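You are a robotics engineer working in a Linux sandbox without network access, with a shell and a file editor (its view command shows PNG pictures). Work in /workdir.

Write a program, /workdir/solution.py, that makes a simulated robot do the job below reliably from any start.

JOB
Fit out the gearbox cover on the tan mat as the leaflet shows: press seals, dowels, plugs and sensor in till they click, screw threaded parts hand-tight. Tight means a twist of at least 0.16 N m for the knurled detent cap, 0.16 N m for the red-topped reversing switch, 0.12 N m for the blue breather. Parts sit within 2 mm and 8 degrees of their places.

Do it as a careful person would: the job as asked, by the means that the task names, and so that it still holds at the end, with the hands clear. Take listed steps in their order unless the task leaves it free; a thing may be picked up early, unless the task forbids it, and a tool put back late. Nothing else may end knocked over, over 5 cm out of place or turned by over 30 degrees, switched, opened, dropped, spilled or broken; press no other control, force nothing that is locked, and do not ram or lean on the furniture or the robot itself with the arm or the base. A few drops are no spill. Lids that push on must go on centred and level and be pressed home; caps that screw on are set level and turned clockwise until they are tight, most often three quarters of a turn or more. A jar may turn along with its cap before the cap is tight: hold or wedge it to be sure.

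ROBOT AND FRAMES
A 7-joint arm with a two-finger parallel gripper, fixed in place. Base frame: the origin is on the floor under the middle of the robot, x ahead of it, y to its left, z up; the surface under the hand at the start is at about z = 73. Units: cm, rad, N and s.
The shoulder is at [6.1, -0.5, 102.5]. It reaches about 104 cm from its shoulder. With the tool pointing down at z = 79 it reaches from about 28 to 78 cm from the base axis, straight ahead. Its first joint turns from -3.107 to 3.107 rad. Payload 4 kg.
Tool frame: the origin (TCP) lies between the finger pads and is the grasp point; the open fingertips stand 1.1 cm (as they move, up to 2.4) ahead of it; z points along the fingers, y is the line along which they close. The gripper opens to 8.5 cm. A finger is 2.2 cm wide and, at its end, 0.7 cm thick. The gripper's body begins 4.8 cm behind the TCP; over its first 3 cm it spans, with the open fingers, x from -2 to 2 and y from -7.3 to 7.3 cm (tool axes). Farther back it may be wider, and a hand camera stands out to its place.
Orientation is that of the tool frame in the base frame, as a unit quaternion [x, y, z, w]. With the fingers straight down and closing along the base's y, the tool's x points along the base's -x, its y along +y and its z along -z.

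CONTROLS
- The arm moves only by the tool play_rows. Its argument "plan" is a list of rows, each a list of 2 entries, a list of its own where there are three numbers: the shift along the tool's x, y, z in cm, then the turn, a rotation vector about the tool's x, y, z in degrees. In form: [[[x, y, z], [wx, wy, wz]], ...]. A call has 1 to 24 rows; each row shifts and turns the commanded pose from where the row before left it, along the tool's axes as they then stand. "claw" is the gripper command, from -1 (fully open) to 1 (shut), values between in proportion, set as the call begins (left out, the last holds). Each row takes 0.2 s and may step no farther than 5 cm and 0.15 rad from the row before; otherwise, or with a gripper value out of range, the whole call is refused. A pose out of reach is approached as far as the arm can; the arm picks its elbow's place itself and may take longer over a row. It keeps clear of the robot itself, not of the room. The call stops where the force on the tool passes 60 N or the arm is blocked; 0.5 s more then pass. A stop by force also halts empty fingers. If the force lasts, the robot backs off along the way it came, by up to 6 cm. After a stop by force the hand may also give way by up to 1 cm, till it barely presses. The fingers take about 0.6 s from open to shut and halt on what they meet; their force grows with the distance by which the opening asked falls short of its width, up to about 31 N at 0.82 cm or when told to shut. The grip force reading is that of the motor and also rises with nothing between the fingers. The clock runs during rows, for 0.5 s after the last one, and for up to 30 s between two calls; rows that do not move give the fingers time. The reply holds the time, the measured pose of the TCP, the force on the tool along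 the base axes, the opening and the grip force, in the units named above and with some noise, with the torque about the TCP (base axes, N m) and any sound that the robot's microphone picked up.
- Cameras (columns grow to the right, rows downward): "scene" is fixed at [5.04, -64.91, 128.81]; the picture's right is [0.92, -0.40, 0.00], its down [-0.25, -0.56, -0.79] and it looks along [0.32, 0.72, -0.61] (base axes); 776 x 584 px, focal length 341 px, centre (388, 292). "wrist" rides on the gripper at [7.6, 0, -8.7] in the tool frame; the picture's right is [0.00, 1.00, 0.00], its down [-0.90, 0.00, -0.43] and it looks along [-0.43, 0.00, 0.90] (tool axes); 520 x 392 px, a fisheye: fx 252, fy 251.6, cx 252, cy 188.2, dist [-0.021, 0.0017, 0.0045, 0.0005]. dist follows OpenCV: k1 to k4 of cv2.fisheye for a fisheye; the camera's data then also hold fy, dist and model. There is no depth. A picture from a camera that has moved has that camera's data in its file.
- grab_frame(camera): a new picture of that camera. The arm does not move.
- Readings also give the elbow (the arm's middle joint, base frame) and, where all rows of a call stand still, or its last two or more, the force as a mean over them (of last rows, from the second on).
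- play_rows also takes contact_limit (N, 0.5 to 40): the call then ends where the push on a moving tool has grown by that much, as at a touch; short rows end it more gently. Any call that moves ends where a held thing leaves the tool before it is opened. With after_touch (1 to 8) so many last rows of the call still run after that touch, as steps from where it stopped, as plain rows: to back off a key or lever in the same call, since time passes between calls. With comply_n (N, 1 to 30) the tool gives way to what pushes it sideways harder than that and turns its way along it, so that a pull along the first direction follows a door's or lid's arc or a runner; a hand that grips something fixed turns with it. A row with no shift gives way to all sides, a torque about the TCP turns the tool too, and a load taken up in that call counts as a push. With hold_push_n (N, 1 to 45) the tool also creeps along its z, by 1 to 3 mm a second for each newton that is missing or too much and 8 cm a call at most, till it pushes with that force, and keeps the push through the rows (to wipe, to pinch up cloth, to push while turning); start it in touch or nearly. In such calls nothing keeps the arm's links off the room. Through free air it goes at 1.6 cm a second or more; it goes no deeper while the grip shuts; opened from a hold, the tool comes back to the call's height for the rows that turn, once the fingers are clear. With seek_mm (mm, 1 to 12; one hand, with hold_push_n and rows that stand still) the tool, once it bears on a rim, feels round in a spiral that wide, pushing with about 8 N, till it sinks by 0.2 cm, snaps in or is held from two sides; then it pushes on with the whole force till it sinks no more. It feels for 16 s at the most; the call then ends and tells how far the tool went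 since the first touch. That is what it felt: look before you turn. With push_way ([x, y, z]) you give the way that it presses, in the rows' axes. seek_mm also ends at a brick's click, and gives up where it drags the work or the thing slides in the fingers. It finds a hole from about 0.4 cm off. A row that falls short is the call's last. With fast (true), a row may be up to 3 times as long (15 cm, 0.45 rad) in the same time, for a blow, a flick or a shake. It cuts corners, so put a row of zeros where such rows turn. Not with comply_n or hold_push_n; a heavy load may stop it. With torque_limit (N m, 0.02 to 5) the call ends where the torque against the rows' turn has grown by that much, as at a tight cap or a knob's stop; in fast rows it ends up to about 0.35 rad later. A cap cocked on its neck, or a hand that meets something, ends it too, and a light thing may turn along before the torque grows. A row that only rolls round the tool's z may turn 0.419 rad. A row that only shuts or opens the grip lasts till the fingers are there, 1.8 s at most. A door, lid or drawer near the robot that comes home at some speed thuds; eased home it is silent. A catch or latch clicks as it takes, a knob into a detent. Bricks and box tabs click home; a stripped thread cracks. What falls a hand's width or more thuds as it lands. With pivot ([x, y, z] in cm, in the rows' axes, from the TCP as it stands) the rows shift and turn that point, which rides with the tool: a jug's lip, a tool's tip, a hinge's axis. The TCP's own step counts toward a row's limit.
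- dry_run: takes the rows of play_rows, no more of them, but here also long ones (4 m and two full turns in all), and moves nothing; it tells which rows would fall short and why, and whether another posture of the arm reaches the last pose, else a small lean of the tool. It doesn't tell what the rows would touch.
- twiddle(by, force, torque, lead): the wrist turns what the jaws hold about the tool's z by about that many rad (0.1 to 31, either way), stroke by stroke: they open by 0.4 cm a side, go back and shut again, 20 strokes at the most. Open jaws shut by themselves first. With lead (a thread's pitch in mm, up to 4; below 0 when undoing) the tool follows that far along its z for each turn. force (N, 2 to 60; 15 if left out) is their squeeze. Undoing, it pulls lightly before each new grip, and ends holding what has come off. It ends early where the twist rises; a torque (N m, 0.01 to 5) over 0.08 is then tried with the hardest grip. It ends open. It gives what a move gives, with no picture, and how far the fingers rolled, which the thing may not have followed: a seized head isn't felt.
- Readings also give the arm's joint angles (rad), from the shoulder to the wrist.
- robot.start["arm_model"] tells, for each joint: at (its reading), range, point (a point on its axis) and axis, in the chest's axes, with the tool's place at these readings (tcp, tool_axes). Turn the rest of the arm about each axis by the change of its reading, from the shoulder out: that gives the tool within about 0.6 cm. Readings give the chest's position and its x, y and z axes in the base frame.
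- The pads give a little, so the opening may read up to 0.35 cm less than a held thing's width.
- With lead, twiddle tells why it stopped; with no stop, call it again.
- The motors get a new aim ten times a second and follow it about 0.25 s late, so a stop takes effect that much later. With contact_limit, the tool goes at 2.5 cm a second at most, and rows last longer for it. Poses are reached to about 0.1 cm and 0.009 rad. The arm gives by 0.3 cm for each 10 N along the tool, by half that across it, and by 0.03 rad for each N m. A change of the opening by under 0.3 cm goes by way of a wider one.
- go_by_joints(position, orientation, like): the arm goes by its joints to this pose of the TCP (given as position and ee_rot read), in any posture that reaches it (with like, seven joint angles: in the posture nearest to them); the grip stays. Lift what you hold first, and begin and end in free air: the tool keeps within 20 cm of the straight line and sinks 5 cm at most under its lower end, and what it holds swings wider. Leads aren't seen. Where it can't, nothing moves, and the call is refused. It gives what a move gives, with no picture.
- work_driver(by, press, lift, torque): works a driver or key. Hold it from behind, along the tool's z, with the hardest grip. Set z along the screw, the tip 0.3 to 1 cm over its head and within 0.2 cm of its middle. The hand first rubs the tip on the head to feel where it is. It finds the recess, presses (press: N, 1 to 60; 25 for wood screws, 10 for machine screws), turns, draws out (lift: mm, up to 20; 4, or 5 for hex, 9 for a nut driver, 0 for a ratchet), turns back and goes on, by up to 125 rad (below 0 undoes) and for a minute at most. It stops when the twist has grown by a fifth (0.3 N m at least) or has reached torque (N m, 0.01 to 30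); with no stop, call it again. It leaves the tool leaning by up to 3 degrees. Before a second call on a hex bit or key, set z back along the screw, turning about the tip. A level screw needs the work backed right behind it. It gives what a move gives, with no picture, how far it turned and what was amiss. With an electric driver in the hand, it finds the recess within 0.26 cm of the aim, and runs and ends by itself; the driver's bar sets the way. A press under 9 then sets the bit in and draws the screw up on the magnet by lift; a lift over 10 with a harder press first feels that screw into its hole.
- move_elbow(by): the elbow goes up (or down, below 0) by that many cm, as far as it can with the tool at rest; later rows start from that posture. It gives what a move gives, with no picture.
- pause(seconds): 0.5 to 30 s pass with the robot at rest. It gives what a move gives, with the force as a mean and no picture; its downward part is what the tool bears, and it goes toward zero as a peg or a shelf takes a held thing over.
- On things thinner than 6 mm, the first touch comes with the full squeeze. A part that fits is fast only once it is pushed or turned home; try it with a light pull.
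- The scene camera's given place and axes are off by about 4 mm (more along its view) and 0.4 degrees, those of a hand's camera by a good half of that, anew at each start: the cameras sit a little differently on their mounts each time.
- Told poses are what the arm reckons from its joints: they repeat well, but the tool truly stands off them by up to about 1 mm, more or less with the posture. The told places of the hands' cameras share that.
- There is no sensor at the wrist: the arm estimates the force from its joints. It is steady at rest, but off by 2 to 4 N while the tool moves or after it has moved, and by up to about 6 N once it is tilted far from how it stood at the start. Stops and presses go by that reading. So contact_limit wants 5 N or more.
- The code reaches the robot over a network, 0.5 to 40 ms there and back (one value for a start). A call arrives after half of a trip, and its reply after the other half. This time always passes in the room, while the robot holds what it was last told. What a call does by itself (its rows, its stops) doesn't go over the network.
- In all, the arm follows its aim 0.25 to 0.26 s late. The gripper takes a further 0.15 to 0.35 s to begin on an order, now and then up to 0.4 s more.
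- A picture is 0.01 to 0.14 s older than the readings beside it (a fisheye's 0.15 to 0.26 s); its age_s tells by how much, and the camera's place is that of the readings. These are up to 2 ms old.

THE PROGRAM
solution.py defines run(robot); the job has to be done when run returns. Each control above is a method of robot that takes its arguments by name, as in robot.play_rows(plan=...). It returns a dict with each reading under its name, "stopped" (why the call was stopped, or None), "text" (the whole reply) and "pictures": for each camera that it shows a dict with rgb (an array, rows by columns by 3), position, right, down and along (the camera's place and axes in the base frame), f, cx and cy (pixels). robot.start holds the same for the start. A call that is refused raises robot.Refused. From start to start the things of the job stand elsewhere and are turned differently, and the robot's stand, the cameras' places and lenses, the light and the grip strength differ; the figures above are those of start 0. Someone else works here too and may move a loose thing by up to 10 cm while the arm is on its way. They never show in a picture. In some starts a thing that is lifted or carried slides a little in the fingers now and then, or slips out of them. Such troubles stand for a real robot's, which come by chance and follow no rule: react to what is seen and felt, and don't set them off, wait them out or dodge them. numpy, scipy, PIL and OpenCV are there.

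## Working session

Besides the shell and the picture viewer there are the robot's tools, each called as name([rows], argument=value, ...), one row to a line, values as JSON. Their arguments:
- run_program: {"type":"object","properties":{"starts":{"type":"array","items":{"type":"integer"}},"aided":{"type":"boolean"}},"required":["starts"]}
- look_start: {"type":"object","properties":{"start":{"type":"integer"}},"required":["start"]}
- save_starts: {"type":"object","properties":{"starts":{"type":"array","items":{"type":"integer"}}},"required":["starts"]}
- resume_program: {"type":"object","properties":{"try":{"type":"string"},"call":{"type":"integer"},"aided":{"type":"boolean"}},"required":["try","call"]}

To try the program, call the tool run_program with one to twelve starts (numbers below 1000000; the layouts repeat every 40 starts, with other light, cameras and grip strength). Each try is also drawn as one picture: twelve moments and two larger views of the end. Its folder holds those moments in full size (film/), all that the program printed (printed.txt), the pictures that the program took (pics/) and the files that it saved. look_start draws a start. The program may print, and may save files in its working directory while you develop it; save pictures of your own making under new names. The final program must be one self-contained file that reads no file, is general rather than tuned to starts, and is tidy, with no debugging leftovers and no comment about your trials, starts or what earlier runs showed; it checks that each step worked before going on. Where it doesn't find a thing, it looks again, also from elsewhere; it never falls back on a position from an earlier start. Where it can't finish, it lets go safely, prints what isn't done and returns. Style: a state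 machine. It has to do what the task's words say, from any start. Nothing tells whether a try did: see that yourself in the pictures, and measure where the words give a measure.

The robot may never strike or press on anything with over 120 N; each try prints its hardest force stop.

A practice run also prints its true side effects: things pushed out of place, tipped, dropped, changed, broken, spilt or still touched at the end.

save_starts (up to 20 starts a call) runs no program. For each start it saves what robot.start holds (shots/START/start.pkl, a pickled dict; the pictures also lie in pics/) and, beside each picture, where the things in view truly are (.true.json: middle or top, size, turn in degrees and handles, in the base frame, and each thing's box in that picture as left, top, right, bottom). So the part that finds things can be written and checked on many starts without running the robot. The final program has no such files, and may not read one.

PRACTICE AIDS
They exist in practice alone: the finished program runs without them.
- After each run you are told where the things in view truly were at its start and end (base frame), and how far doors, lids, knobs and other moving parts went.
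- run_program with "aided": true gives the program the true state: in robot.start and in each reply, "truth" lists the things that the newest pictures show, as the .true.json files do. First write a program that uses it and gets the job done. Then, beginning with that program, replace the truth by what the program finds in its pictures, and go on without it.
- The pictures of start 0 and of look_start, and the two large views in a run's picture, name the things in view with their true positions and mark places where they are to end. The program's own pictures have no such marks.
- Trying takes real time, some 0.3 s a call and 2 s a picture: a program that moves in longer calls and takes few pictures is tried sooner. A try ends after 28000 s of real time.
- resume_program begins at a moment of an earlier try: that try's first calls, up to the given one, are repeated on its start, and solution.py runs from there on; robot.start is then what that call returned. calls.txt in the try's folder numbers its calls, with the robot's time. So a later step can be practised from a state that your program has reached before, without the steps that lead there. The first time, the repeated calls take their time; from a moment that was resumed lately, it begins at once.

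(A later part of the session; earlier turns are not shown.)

run_program(starts=[227,230,233,238,239,244,249,253,258,259,260,262], aided=false)

```text
start 227: the program ran to its end; ended at 987 s after 411 calls; force stops 0; side effects: none; picture: runs/023_start227/film.png
truly, at the start (base frame, cm): large ball bearing middle [30.4, 37.8, 73.8], turned 68.0 degrees; small ball bearing middle [54.9, 5.5, 73.7], turned 16.0 degrees; detent plunger middle [41.9, 16.4, 74.9], turned -3.0 degrees; green detent spring middle [36.6, 25.1, 74.3], turned -61.0 degrees; large oil seal middle [25.0, 54.7, 73.6], turned 167.0 degrees; small oil seal middle [60.1, 0.7, 73.6], turned -165.0 degrees; hollow dowel middle [38.3, 42.7, 74.1], turned -124.0 degrees; hollow dowel middle [71.0, 14.6, 74.1], turned 34.0 degrees; yellow port plug middle [30.7, 47.5, 73.8], turned 43.0 degrees; yellow port plug middle [20.7, 42.0, 73.8], turned -4.0 degrees; yellow port plug middle [43.6, 22.4, 73.8], turned 102.0 degrees; knurled detent cap middle [35.9, 55.3, 74.3], turned -87.0 degrees; black speed sensor middle [30.5, 24.1, 75.2], turned 52.0 degrees; red-topped reversing switch middle [47.0, 13.8, 74.6], turned 176.0 degrees; blue breather middle [71.2, 6.2, 74.7], turned -1.0 degrees; gearbox cover leaflet middle [67.5, 44.0, 86.3], turned -46.0 degrees
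truly, at the end (base frame, cm): large ball bearing middle [45.0, 36.2, 77.0], turned 53.0 degrees; small ball bearing middle [52.4, 33.3, 76.9], turned 45.0 degrees; large oil seal middle [45.0, 36.2, 77.5], turned 110.0 degrees; small oil seal middle [52.3, 33.4, 77.5], turned -163.0 degrees; hollow dowel middle [38.0, 34.7, 77.3], turned -140.0 degrees; hollow dowel middle [64.2, 25.0, 77.3], turned 104.0 degrees; yellow port plug middle [51.2, 38.7, 77.3], turned 50.0 degrees; yellow port plug middle [41.9, 30.5, 77.3], turned -37.0 degrees; yellow port plug middle [46.1, 27.4, 77.3], turned 46.0 degrees; knurled detent cap middle [57.8, 30.1, 79.2], turned -114.0 degrees; black speed sensor middle [51.8, 25.4, 78.6], turned -45.0 degrees; red-topped reversing switch middle [55.3, 18.2, 78.4], turned -154.0 degrees; blue breather middle [58.8, 23.7, 78.8], turned 23.0 degrees; gearbox cover leaflet middle [67.5, 44.0, 86.3], turned -46.0 degrees
All parts are fitted.

start 230: the program ran to its end; ended at 1763 s after 733 calls; force stops 0; side effects: none; picture: runs/023_start230/film.png
truly, at the start (base frame, cm): large ball bearing middle [25.1, 46.3, 73.8], turned -110.0 degrees; small ball bearing middle [55.4, 5.2, 73.7], turned -97.0 degrees; detent plunger middle [57.8, 0.2, 74.9], turned 65.0 degrees; green detent spring middle [25.4, 29.6, 74.3], turned -60.0 degrees; large oil seal middle [26.3, 59.7, 73.6], turned -155.0 degrees; small oil seal middle [65.3, 6.2, 73.6], turned -153.0 degrees; hollow dowel middle [42.4, 11.6, 74.1], turned 39.0 degrees; hollow dowel middle [68.6, 16.8, 74.1], turned 51.0 degrees; yellow port plug middle [12.3, 50.0, 73.8], turned -177.0 degrees; yellow port plug middle [22.9, 26.1, 73.8], turned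 -48.0 degrees; yellow port plug middle [18.3, 32.0, 73.8], turned -70.0 degrees; knurled detent cap middle [36.8, 62.3, 74.3], turned -121.0 degrees; black speed sensor middle [36.0, 16.6, 75.2], turned -15.0 degrees; red-topped reversing switch middle [57.5, 19.4, 74.6], turned 41.0 degrees; blue breather middle [76.0, 27.6, 74.7], turned -40.0 degrees; bronze planet bush middle [1.4, 50.9, 74.2], turned 170.0 degrees
truly, at the end (base frame, cm): large ball bearing middle [37.9, 36.2, 77.0], turned -130.0 degrees; small ball bearing middle [45.3, 33.3, 76.9], turned 9.0 degrees; large oil seal middle [37.9, 36.2, 77.5], turned -178.0 degrees; small oil seal middle [45.3, 33.4, 77.5], turned 112.0 degrees; hollow dowel middle [30.9, 34.7, 77.3], turned 71.0 degrees; hollow dowel middle [57.1, 25.0, 77.3], turned 61.0 degrees; yellow port plug middle [39.0, 27.4, 77.3], turned 63.0 degrees; yellow port plug middle [44.1, 38.7, 77.3], turned -44.0 degrees; yellow port plug middle [34.8, 30.5, 77.3], turned -93.0 degrees; knurled detent cap middle [50.8, 30.1, 79.2], turned 173.0 degrees; black speed sensor middle [44.7, 25.4, 78.6], turned -45.0 degrees; red-topped reversing switch middle [48.2, 18.2, 78.4], turned -89.0 degrees; blue breather middle [51.8, 23.7, 78.8], turned -103.0 degrees; gearbox cover leaflet middle [58.4, 46.0, 86.3], turned -44.0 degrees
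All parts are fitted.

start 233: the program ran to its end; ended at 1486 s after 646 calls; force stops 0; side effects: none; picture: runs/023_start233/film.png
truly, at the start (base frame, cm): large ball bearing middle [48.4, 56.4, 73.8], turned -162.0 degrees; small ball bearing middle [59.6, 16.2, 73.7], turned -76.0 degrees; detent plunger middle [85.2, 27.6, 74.9], turned 54.0 degrees; green detent spring middle [53.7, 20.6, 74.3], turned 20.0 degrees; large oil seal middle [38.8, 54.8, 73.6], turned -49.0 degrees; small oil seal middle [81.2, 18.7, 73.6], turned 136.0 degrees; hollow dowel middle [27.5, 40.8, 74.1], turned 153.0 degrees; hollow dowel middle [36.3, 33.0, 74.1], turned -84.0 degrees; yellow port plug middle [28.1, 47.7, 73.8], turned 19.0 degrees; yellow port plug middle [34.4, 39.3, 73.8], turned 31.0 degrees; yellow port plug middle [20.5, 51.2, 73.8], turned 29.0 degrees; knurled detent cap middle [49.6, 71.2, 74.3], turned 143.0 degrees; black speed sensor middle [64.7, 5.6, 75.2], turned -28.0 degrees; red-topped reversing switch middle [66.9, 23.3, 74.6], turned -158.0 degrees; blue breather middle [87.9, 22.6, 74.7], turned -50.0 degrees
truly, at the end (base frame, cm): large ball bearing middle [52.1, 43.2, 77.0], turned -173.0 degrees; small ball bearing middle [59.4, 40.4, 76.9], turned -44.0 degrees; large oil seal middle [52.1, 43.3, 77.5], turned -63.0 degrees; small oil seal middle [59.4, 40.4, 77.5], turned 110.0 degrees; hollow dowel middle [71.2, 32.0, 77.3], turned 123.0 degrees; hollow dowel middle [45.1, 41.8, 77.3], turned -77.0 degrees; yellow port plug middle [48.9, 37.6, 77.3], turned -6.0 degrees; yellow port plug middle [58.3, 45.8, 77.3], turned 33.0 degrees; yellow port plug middle [53.2, 34.5, 77.3], turned -54.0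 degrees; knurled detent cap middle [64.9, 37.2, 79.2], turned -133.0 degrees; black speed sensor middle [58.8, 32.5, 78.6], turned -45.0 degrees; red-topped reversing switch middle [62.4, 25.3, 78.4], turned -88.0 degrees; blue breather middle [65.9, 30.8, 78.8], turned -17.0 degrees; gearbox cover leaflet middle [73.5, 53.2, 86.3], turned -45.0 degrees
All parts are fitted.

start 238: the program ran to its end; ended at 973 s after 399 calls; force stops 0; side effects: none; picture: runs/023_start238/film.png
truly, at the start (base frame, cm): large ball bearing middle [36.7, 51.1, 73.8], turned -71.0 degrees; small ball bearing middle [49.2, 25.8, 73.7], turned 93.0 degrees; detent plunger middle [55.4, 20.6, 74.9], turned 54.0 degrees; green detent spring middle [59.0, 22.6, 74.3], turned 12.0 degrees; large oil seal middle [39.5, 73.2, 73.6], turned -30.0 degrees; small oil seal middle [83.5, 29.0, 73.6], turned 70.0 degrees; hollow dowel middle [36.9, 64.0, 74.1], turned -123.0 degrees; hollow dowel middle [62.0, 10.2, 74.1], turned 31.0 degrees; yellow port plug middle [46.2, 59.9, 73.8], turned 5.0 degrees; yellow port plug middle [26.0, 46.2, 73.8], turned 134.0 degrees; yellow port plug middle [39.8, 58.7, 73.8], turned -123.0 degrees; knurled detent cap middle [42.3, 32.9, 74.3], turned -101.0 degrees; black speed sensor middle [65.6, 13.8, 75.2], turned -11.0 degrees; red-topped reversing switch middle [76.8, 17.0, 74.6], turned 177.0 degrees; blue breather middle [60.1, 17.4, 74.7], turned -171.0 degrees
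truly, at the end (base frame, cm): large ball bearing middle [48.6, 46.8, 77.0], turned -125.0 degrees; small ball bearing middle [55.9, 43.9, 76.9], turned 118.0 degrees; large oil seal middle [48.5, 46.8, 77.5], turned -32.0 degrees; small oil seal middle [55.9, 44.0, 77.5], turned 51.0 degrees; hollow dowel middle [67.7, 35.6, 77.3], turned -158.0 degrees; hollow dowel middle [41.5, 45.3, 77.3], turned 69.0 degrees; yellow port plug middle [49.6, 38.0, 77.3], turned -85.0 degrees; yellow port plug middle [54.7, 49.3, 77.3], turned 129.0 degrees; yellow port plug middle [45.4, 41.1, 77.3], turned -138.0 degrees; knurled detent cap middle [61.4, 40.7, 79.2], turned -100.0 degrees; black speed sensor middle [55.3, 36.0, 78.6], turned -45.0 degrees; red-topped reversing switch middle [58.8, 28.8, 78.4], turned -144.0 degrees; blue breather middle [62.4, 34.4, 78.8], turned -136.0 degrees; gearbox cover leaflet middle [69.0, 57.7, 86.3], turned -45.0 degrees
All parts are fitted.

start 239: the program ran to its end; ended at 924 s after 395 calls; force stops 0; side effects: none; picture: runs/023_start239/film.png
truly, at the start (base frame, cm): large ball bearing middle [39.4, 25.7, 73.8], turned 62.0 degrees; small ball bearing middle [59.3, 1.2, 73.7], turned -2.0 degrees; detent plunger middle [67.9, -3.9, 74.9], turned 146.0 degrees; green detent spring middle [34.8, 19.6, 74.3], turned 33.0 degrees; large oil seal middle [38.1, 41.7, 73.6], turned -167.0 degrees; small oil seal middle [84.4, 0.7, 73.6], turned 5.0 degrees; hollow dowel middle [30.9, 36.3, 74.1], turned 102.0 degrees; hollow dowel middle [73.9, -4.6, 74.1], turned 65.0 degrees; yellow port plug middle [44.1, 30.8, 73.8], turned -97.0 degrees; yellow port plug middle [46.4, 14.7, 73.8], turned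 164.0 degrees; yellow port plug middle [42.7, 10.5, 73.8], turned 27.0 degrees; knurled detent cap middle [46.5, 37.7, 74.3], turned -122.0 degrees; black speed sensor middle [51.4, 5.3, 75.2], turned 73.0 degrees; red-topped reversing switch middle [75.9, -10.2, 74.6], turned -20.0 degrees; blue breather middle [87.9, 12.4, 74.7], turned 151.0 degrees
truly, at the end (base frame, cm): large ball bearing middle [55.6, 25.6, 77.0], turned 50.0 degrees; small ball bearing middle [62.9, 22.7, 76.9], turned 16.0 degrees; large oil seal middle [55.6, 25.6, 77.5], turned 172.0 degrees; small oil seal middle [62.9, 22.8, 77.5], turned 23.0 degrees; hollow dowel middle [48.6, 24.1, 77.3], turned 78.0 degrees; hollow dowel middle [74.8, 14.3, 77.3], turned 113.0 degrees; yellow port plug middle [56.7, 16.8, 77.3], turned -147.0 degrees; yellow port plug middle [61.8, 28.1, 77.3], turned -158.0 degrees; yellow port plug middle [52.5, 19.9, 77.3], turned 49.0 degrees; knurled detent cap middle [68.5, 19.5, 79.2], turned -153.0 degrees; black speed sensor middle [62.4, 14.8, 78.6], turned -44.0 degrees; red-topped reversing switch middle [65.9, 7.6, 78.4], turned -45.0 degrees; blue breather middle [69.4, 13.1, 78.8], turned 144.0 degrees; gearbox cover leaflet middle [74.3, 36.6, 86.3], turned -44.0 degrees
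All parts are fitted.

start 244: the program ran to its end; ended at 1249 s after 524 calls; force stops 0; side effects: none; picture: runs/023_start244/film.png
truly, at the start (base frame, cm): large ball bearing middle [49.5, 59.6, 73.8], turned 82.0 degrees; small ball bearing middle [50.1, 8.2, 73.7], turned -30.0 degrees; detent plunger middle [66.1, 29.4, 73.6], turned -121.0 degrees; green detent spring middle [34.2, 21.2, 74.3], turned -48.0 degrees; large oil seal middle [25.9, 31.8, 73.6], turned 135.0 degrees; small oil seal middle [67.2, -6.7, 73.6], turned 4.0 degrees; hollow dowel middle [53.2, 0.7, 74.1], turned 27.0 degrees; hollow dowel middle [38.5, 23.8, 74.1], turned 16.0 degrees; yellow port plug middle [46.9, 50.9, 73.8], turned 93.0 degrees; yellow port plug middle [31.6, 36.3, 73.8], turned -109.0 degrees; yellow port plug middle [44.0, 19.5, 73.8], turned 37.0 degrees; knurled detent cap middle [45.3, 38.3, 74.3], turned -91.0 degrees; black speed sensor middle [74.2, -2.0, 75.2], turned -153.0 degrees; red-topped reversing switch middle [80.4, 1.1, 74.6], turned -20.0 degrees; blue breather middle [59.5, -2.6, 74.7], turned 81.0 degrees; gearbox cover leaflet middle [73.2, 37.9, 86.3], turned -45.0 degrees
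truly, at the end (base frame, cm): large ball bearing middle [52.1, 29.1, 77.0], turned 61.0 degrees; small ball bearing middle [59.4, 26.3, 76.9], turned -18.0 degrees; large oil seal middle [52.0, 29.1, 77.5], turned 109.0 degrees; small oil seal middle [59.4, 26.3, 77.5], turned 23.0 degrees; hollow dowel middle [71.2, 17.9, 77.3], turned 54.0 degrees; hollow dowel middle [45.1, 27.7, 77.3], turned 21.0 degrees; yellow port plug middle [48.9, 23.5, 77.3], turned 71.0 degrees; yellow port plug middle [58.3, 31.7, 77.3], turned -107.0 degrees; yellow port plug middle [53.2, 20.4, 77.3], turned 4.0 degrees; knurled detent cap middle [64.9, 23.0, 79.2], turned -107.0 degrees; black speed sensor middle [58.8, 18.4, 78.6], turned -45.0 degrees; red-topped reversing switch middle [62.4, 11.2, 78.4], turned 79.0 degrees; blue breather middle [65.9, 16.7, 78.8], turned 102.0 degrees; gearbox cover leaflet middle [73.4, 38.0, 86.3], turned -45.0 degrees
All parts are fitted.

start 249: the program ran to its end; ended at 1025 s after 445 calls; force stops 0; side effects: none; picture: runs/023_start249/film.png
truly, at the start (base frame, cm): large ball bearing middle [28.2, 53.4, 73.8], turned -132.0 degrees; small ball bearing middle [56.8, 11.0, 73.7], turned 13.0 degrees; detent plunger middle [68.4, 31.3, 74.9], turned -66.0 degrees; green detent spring middle [26.1, 31.7, 74.3], turned 66.0 degrees; large oil seal middle [25.6, 40.8, 73.6], turned 76.0 degrees; small oil seal middle [78.7, 20.8, 73.6], turned -161.0 degrees; hollow dowel middle [36.9, 27.8, 74.1], turned 157.0 degrees; hollow dowel middle [44.2, 25.7, 74.1], turned 37.0 degrees; yellow port plug middle [30.8, 33.5, 73.8], turned -66.0 degrees; yellow port plug middle [21.4, 47.6, 73.8], turned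 115.0 degrees; yellow port plug middle [44.2, 53.3, 73.8], turned -138.0 degrees; knurled detent cap middle [41.1, 67.6, 74.3], turned 126.0 degrees; black speed sensor middle [42.6, 31.3, 75.2], turned 64.0 degrees; red-topped reversing switch middle [71.5, 17.5, 74.6], turned -132.0 degrees; blue breather middle [66.4, 22.7, 75.1], turned -86.0 degrees; bronze planet bush middle [8.5, 58.0, 74.2], turned 170.0 degrees
truly, at the end (base frame, cm): large ball bearing middle [45.0, 43.2, 77.0], turned -150.0 degrees; small ball bearing middle [52.3, 40.5, 76.9], turned 57.0 degrees; large oil seal middle [45.0, 43.3, 77.5], turned 60.0 degrees; small oil seal middle [52.3, 40.4, 77.5], turned 73.0 degrees; hollow dowel middle [38.0, 41.8, 77.3], turned 176.0 degrees; hollow dowel middle [64.2, 32.0, 77.3], turned 40.0 degrees; yellow port plug middle [51.2, 45.8, 77.3], turned -61.0 degrees; yellow port plug middle [41.9, 37.6, 77.3], turned 89.0 degrees; yellow port plug middle [46.1, 34.5, 77.3], turned 93.0 degrees; knurled detent cap middle [57.8, 37.2, 79.2], turned 89.0 degrees; black speed sensor middle [51.8, 32.5, 78.6], turned -45.0 degrees; red-topped reversing switch middle [55.3, 25.3, 78.4], turned -88.0 degrees; blue breather middle [58.8, 30.8, 78.8], turned -96.0 degrees; gearbox cover leaflet middle [66.5, 52.1, 86.3], turned -44.0 degrees
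All parts are fitted.

start 253: the program ran to its end; ended at 1171 s after 472 calls; force stops 0; side effects: none; picture: runs/023_start253/film.png
truly, at the start (base frame, cm): large ball bearing middle [42.9, 40.9, 73.8], turned 5.0 degrees; small ball bearing middle [70.9, 1.1, 73.7], turned -85.0 degrees; detent plunger middle [79.0, 11.8, 74.9], turned 105.0 degrees; green detent spring middle [47.7, 31.2, 74.3], turned -160.0 degrees; large oil seal middle [62.9, 64.5, 73.6], turned -148.0 degrees; small oil seal middle [84.1, -2.8, 73.6], turned -46.0 degrees; hollow dowel middle [41.4, 49.5, 74.1], turned -37.0 degrees; hollow dowel middle [87.5, 1.3, 74.1], turned 107.0 degrees; yellow port plug middle [51.7, 27.3, 73.8], turned 177.0 degrees; yellow port plug middle [32.0, 39.7, 73.8], turned 32.0 degrees; yellow port plug middle [52.8, 55.3, 73.8], turned 26.0 degrees; knurled detent cap middle [39.7, 31.1, 74.3], turned 97.0 degrees; black speed sensor middle [56.6, 19.8, 75.2], turned 57.0 degrees; red-topped reversing switch middle [68.2, 12.9, 74.6], turned -141.0 degrees; blue breather middle [78.7, 1.1, 74.7], turned 127.0 degrees; bronze planet bush middle [26.2, 47.4, 74.2], turned 170.0 degrees
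truly, at the end (base frame, cm): large ball bearing middle [62.8, 32.3, 77.5], turned -7.0 degrees; small ball bearing middle [70.0, 29.8, 76.9], turned -62.0 degrees; large oil seal middle [62.9, 64.5, 73.6], turned -148.0 degrees; small oil seal middle [70.0, 29.8, 77.5], turned -48.0 degrees; hollow dowel middle [55.7, 31.2, 77.3], turned -65.0 degrees; hollow dowel middle [81.8, 21.4, 77.3], turned 119.0 degrees; yellow port plug middle [63.8, 23.9, 77.3], turned 139.0 degrees; yellow port plug middle [68.9, 35.2, 77.3], turned 47.0 degrees; yellow port plug middle [59.5, 27.0, 77.3], turned 3.0 degrees; knurled detent cap middle [75.5, 26.6, 79.2], turned 77.0 degrees; black speed sensor middle [69.4, 21.9, 78.6], turned -46.0 degrees; red-topped reversing switch middle [73.0, 14.7, 78.4], turned 141.0 degrees; blue breather middle [76.5, 20.2, 78.8], turned 149.0 degrees; gearbox cover leaflet middle [84.1, 41.9, 86.3], turned -43.0 degrees
Not done: large ball bearing (large): the hand has no room to take it.
Not done: large oil seal (large): the part below it is not in.

start 258: the program ran to its end; ended at 1049 s after 445 calls; force stops 0; side effects: none; picture: runs/023_start258/film.png
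truly, at the start (base frame, cm): large ball bearing middle [37.9, 53.3, 73.8], turned -41.0 degrees; small ball bearing middle [94.0, 14.0, 73.7], turned -25.0 degrees; detent plunger middle [79.8, -1.5, 74.9], turned -27.0 degrees; green detent spring middle [35.7, 33.8, 74.3], turned -130.0 degrees; large oil seal middle [52.0, 57.7, 73.6], turned -175.0 degrees; small oil seal middle [62.1, 2.5, 73.6], turned -4.0 degrees; hollow dowel middle [47.5, 46.9, 74.1], turned -37.0 degrees; hollow dowel middle [35.6, 24.1, 74.1], turned 20.0 degrees; yellow port plug middle [49.0, 38.6, 73.8], turned 145.0 degrees; yellow port plug middle [32.6, 43.8, 73.8], turned 107.0 degrees; yellow port plug middle [37.8, 38.9, 73.8], turned 22.0 degrees; knurled detent cap middle [37.4, 28.9, 74.3], turned -80.0 degrees; black speed sensor middle [58.8, 14.5, 75.2], turned -93.0 degrees; red-topped reversing switch middle [76.5, 2.5, 74.6], turned -133.0 degrees; blue breather middle [86.4, 14.2, 74.7], turned 93.0 degrees; gearbox cover leaflet middle [77.2, 40.1, 86.3], turned -43.0 degrees
truly, at the end (base frame, cm): large ball bearing middle [55.6, 32.6, 77.0], turned -69.0 degrees; small ball bearing middle [62.9, 29.9, 76.9], turned -55.0 degrees; large oil seal middle [55.6, 32.7, 77.5], turned 168.0 degrees; small oil seal middle [62.9, 29.8, 77.5], turned 2.0 degrees; hollow dowel middle [48.6, 31.2, 77.3], turned -46.0 degrees; hollow dowel middle [74.8, 21.4, 77.3], turned 1.0 degrees; yellow port plug middle [56.7, 23.9, 77.3], turned 153.0 degrees; yellow port plug middle [52.5, 27.0, 77.3], turned 79.0 degrees; yellow port plug middle [61.8, 35.2, 77.3], turned 32.0 degrees; knurled detent cap middle [68.5, 26.6, 79.2], turned -97.0 degrees; black speed sensor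 middle [62.4, 21.9, 78.6], turned -45.0 degrees; red-topped reversing switch middle [65.9, 14.7, 78.4], turned -99.0 degrees; blue breather middle [69.4, 20.2, 78.8], turned 90.0 degrees; gearbox cover leaflet middle [77.2, 40.1, 86.3], turned -43.0 degrees
All parts are fitted.

start 259: the program ran to its end; ended at 1067 s after 443 calls; force stops 0; side effects: none; picture: runs/023_start259/film.png
truly, at the start (base frame, cm): large ball bearing middle [56.9, 55.3, 73.8], turned -80.0 degrees; small ball bearing middle [96.7, 9.6, 73.7], turned -5.0 degrees; detent plunger middle [50.2, 20.7, 74.9], turned -143.0 degrees; green detent spring middle [56.0, 41.6, 74.3], turned -122.0 degrees; large oil seal middle [39.1, 37.2, 73.6], turned 118.0 degrees; small oil seal middle [72.9, -7.2, 73.6], turned 120.0 degrees; hollow dowel middle [48.0, 13.1, 74.1], turned 114.0 degrees; hollow dowel middle [80.8, 1.8, 74.1], turned 39.0 degrees; yellow port plug middle [46.7, 23.6, 73.8], turned -128.0 degrees; yellow port plug middle [53.8, 46.3, 73.8], turned -47.0 degrees; yellow port plug middle [59.1, 3.8, 73.8], turned 4.0 degrees; knurled detent cap middle [48.4, 35.1, 74.3], turned -23.0 degrees; black speed sensor middle [62.7, 10.1, 75.2], turned -31.0 degrees; red-topped reversing switch middle [65.0, -2.5, 74.6], turned -175.0 degrees; blue breather middle [75.2, 8.5, 74.1], turned -104.0 degrees; bronze planet bush middle [22.6, 43.8, 74.2], turned 170.0 degrees
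truly, at the end (base frame, cm): large ball bearing middle [59.1, 29.1, 77.0], turned -114.0 degrees; small ball bearing middle [66.5, 26.3, 76.9], turned -4.0 degrees; large oil seal middle [59.1, 29.1, 77.5], turned 93.0 degrees; small oil seal middle [66.5, 26.3, 77.5], turned 134.0 degrees; hollow dowel middle [52.1, 27.6, 77.3], turned 122.0 degrees; hollow dowel middle [78.3, 17.9, 77.3], turned 51.0 degrees; yellow port plug middle [60.2, 20.4, 77.3], turned -168.0 degrees; yellow port plug middle [56.0, 23.5, 77.3], turned -66.0 degrees; yellow port plug middle [65.3, 31.7, 77.3], turned 58.0 degrees; knurled detent cap middle [72.0, 23.1, 79.2], turned -43.0 degrees; black speed sensor middle [65.9, 18.4, 78.6], turned -44.0 degrees; red-topped reversing switch middle [69.4, 11.2, 78.4], turned -163.0 degrees; blue breather middle [73.0, 16.7, 78.8], turned -179.0 degrees; gearbox cover leaflet middle [81.3, 37.4, 86.3], turned -47.0 degrees
All parts are fitted.

start 260: the program ran to its end; ended at 1048 s after 441 calls; force stops 0; side effects: none; picture: runs/023_start260/film.png
truly, at the start (base frame, cm): large ball bearing middle [29.7, 34.0, 73.8], turned -134.0 degrees; small ball bearing middle [56.2, 6.9, 73.7], turned 73.0 degrees; detent plunger middle [33.6, 21.7, 74.9], turned -78.0 degrees; green detent spring middle [61.7, -1.2, 74.3], turned 165.0 degrees; large oil seal middle [42.2, 61.3, 73.6], turned 46.0 degrees; small oil seal middle [68.7, -0.9, 73.6], turned -47.0 degrees; hollow dowel middle [47.0, 53.4, 74.1], turned -120.0 degrees; hollow dowel middle [63.2, 9.6, 74.1], turned -179.0 degrees; yellow port plug middle [24.0, 42.1, 73.8], turned 97.0 degrees; yellow port plug middle [42.2, 48.0, 73.8],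 turned 44.0 degrees; yellow port plug middle [43.5, 16.4, 73.8], turned 30.0 degrees; knurled detent cap middle [18.8, 38.2, 74.3], turned 34.0 degrees; black speed sensor middle [72.5, 4.3, 75.2], turned 115.0 degrees; red-topped reversing switch middle [83.3, 15.8, 74.6], turned 102.0 degrees; blue breather middle [51.2, 11.1, 74.7], turned -49.0 degrees; gearbox cover leaflet middle [71.4, 39.9, 86.3], turned -45.0 degrees
truly, at the end (base frame, cm): large ball bearing middle [48.5, 32.6, 77.0], turned -156.0 degrees; small ball bearing middle [55.9, 29.8, 76.9], turned 101.0 degrees; large oil seal middle [48.5, 32.7, 77.5], turned 25.0 degrees; small oil seal middle [55.9, 29.8, 77.5], turned -61.0 degrees; hollow dowel middle [41.5, 31.2, 77.3], turned -113.0 degrees; hollow dowel middle [67.7, 21.4, 77.3], turned -123.0 degrees; yellow port plug middle [49.6, 23.9, 77.3], turned 31.0 degrees; yellow port plug middle [45.4, 27.0, 77.3], turned 27.0 degrees; yellow port plug middle [54.7, 35.2, 77.4], turned 76.0 degrees; knurled detent cap middle [61.4, 26.6, 79.2], turned -7.0 degrees; black speed sensor middle [55.3, 21.9, 78.6], turned -44.0 degrees; red-topped reversing switch middle [58.8, 14.7, 78.4], turned 81.0 degrees; blue breather middle [62.4, 20.2, 78.8], turned -38.0 degrees; gearbox cover leaflet middle [71.4, 39.9, 86.3], turned -45.0 degrees
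All parts are fitted.

start 262: the program ran to its end; ended at 1117 s after 493 calls; force stops 0; side effects: none; picture: runs/023_start262/film.png
truly, at the start (base frame, cm): large ball bearing middle [36.3, 26.1, 73.8], turned -121.0 degrees; small ball bearing middle [70.0, -5.1, 73.7], turned -125.0 degrees; detent plunger middle [46.6, 17.2, 74.9], turned -61.0 degrees; green detent spring middle [42.3, 15.4, 74.3], turned -98.0 degrees; large oil seal middle [28.0, 38.4, 73.6], turned -7.0 degrees; small oil seal middle [61.2, -1.7, 73.6], turned -100.0 degrees; hollow dowel middle [50.9, 42.5, 74.1], turned -123.0 degrees; hollow dowel middle [69.4, 11.2, 74.1], turned -156.0 degrees; yellow port plug middle [46.8, 7.5, 73.8], turned -32.0 degrees; yellow port plug middle [27.8, 27.3, 73.8], turned 112.0 degrees; yellow port plug middle [42.0, 47.7, 73.8], turned -167.0 degrees; knurled detent cap middle [38.8, 42.7, 74.3], turned 122.0 degrees; black speed sensor middle [91.7, 13.3, 75.2], turned 83.0 degrees; red-topped reversing switch middle [65.5, -9.8, 74.6], turned 77.0 degrees; blue breather middle [53.3, 6.5, 74.7], turned 88.0 degrees; bronze planet bush middle [15.6, 43.8, 74.2], turned 170.0 degrees
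truly, at the end (base frame, cm): large ball bearing middle [52.1, 29.1, 77.0], turned -133.0 degrees; small ball bearing middle [59.4, 26.3, 76.9], turned -106.0 degrees; large oil seal middle [52.0, 29.1, 77.5], turned -35.0 degrees; small oil seal middle [59.4, 26.3, 77.5], turned -90.0 degrees; hollow dowel middle [45.1, 27.7, 77.3], turned -132.0 degrees; hollow dowel middle [71.2, 17.9, 77.3], turned -87.0 degrees; yellow port plug middle [58.3, 31.7, 77.3], turned 18.0 degrees; yellow port plug middle [53.2, 20.4, 77.3], turned 52.0 degrees; yellow port plug middle [48.9, 23.5, 77.3], turned 170.0 degrees; knurled detent cap middle [64.9, 23.1, 79.2], turned 97.0 degrees; black speed sensor middle [58.8, 18.4, 78.6], turned -45.0 degrees; red-topped reversing switch middle [62.4, 11.2, 78.4], turned 77.0 degrees; blue breather middle [65.9, 16.7, 78.8], turned 64.0 degrees; gearbox cover leaflet middle [74.5, 38.6, 86.3], turned -45.0 degrees
All parts are fitted.
```

```bash
cd /workdir; python dev/sum.py 'runs/023_*'; wc -l src/*.py
```

```text
== 023_start227 find_cover survey
  hollow dowel/dowel 1 @262: OK seek press retake take_out set_down inspect OK seek press done
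== 023_start230 find_cover survey
  red-topped reversing switch/switch @232: approach pick search approach pick search approach pick search approach pick search approach pick search approach pick search approach pick search approach pick search approach pick search re OK start_thread screw press done
  yellow port plug/port 3 @653: approach pick carry lost search approach inspect re inspect OK press done
== 023_start233 find_cover survey
  green detent spring/detent @174: approach pick lost search OK press done
  knurled detent cap/detent @222: re lost search approach (inspect re)* lost search approach inspect OK start_thread screw press done
== 023_start238 find_cover survey
== 023_start239 find_cover survey
  knurled detent cap/detent @171: OK start_thread set_in start_thread screw press done
== 023_start244 find_cover survey
  detent plunger/detent @110: approach inspect re inspect approach pick lost search approach inspect re inspect OK press done
  red-topped reversing switch/switch @287: re lost search approach inspect re inspect OK start_thread screw press done
  black speed sensor/sensor @366: approach inspect re inspect OK seek press done
== 023_start249 find_cover survey
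  small oil seal/small @87: approach pick search approach inspect OK press done
  blue breather/vent @258: approach OK start_thread set_in start_thread screw press done
== 023_start253 find_cover survey
  large ball bearing/large @24: OK lost search approach sweep <GAVE UP the hand has no room to take it>
  None @76: <GAVE UP the part below it is not in>
  red-topped reversing switch/switch @215: re approach pick carry lost search approach inspect re inspect approach re inspect OK start_thread screw press done
== 023_start258 find_cover survey
  small ball bearing/small @42: re approach pick lost search OK seek press done
  yellow port plug/port 3 @413: approach inspect OK press done
== 023_start259 find_cover survey
  blue breather/vent @213: approach inspect re inspect OK seek start_thread screw press done
  hollow dowel/dowel 1 @312: approach pick search OK seek press done
== 023_start260 find_cover survey
  red-topped reversing switch/switch @210: re approach search OK start_thread screw press done
== 023_start262 find_cover survey
  small ball bearing/small @47: approach pick search OK seek press done
  blue breather/vent @216: approach inspect re inspect re inspect OK seek start_thread screw press done
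  yellow port plug/port 2 @415: approach pick carry lost search OK press done
  yellow port plug/port 3 @462: approach inspect OK press done
  403 src/10_base.py
  298 src/20_world.py
  257 src/30_vision.py
  216 src/35_search.py
  273 src/40_plan.py
  493 src/50_job.py
 1940 total
```

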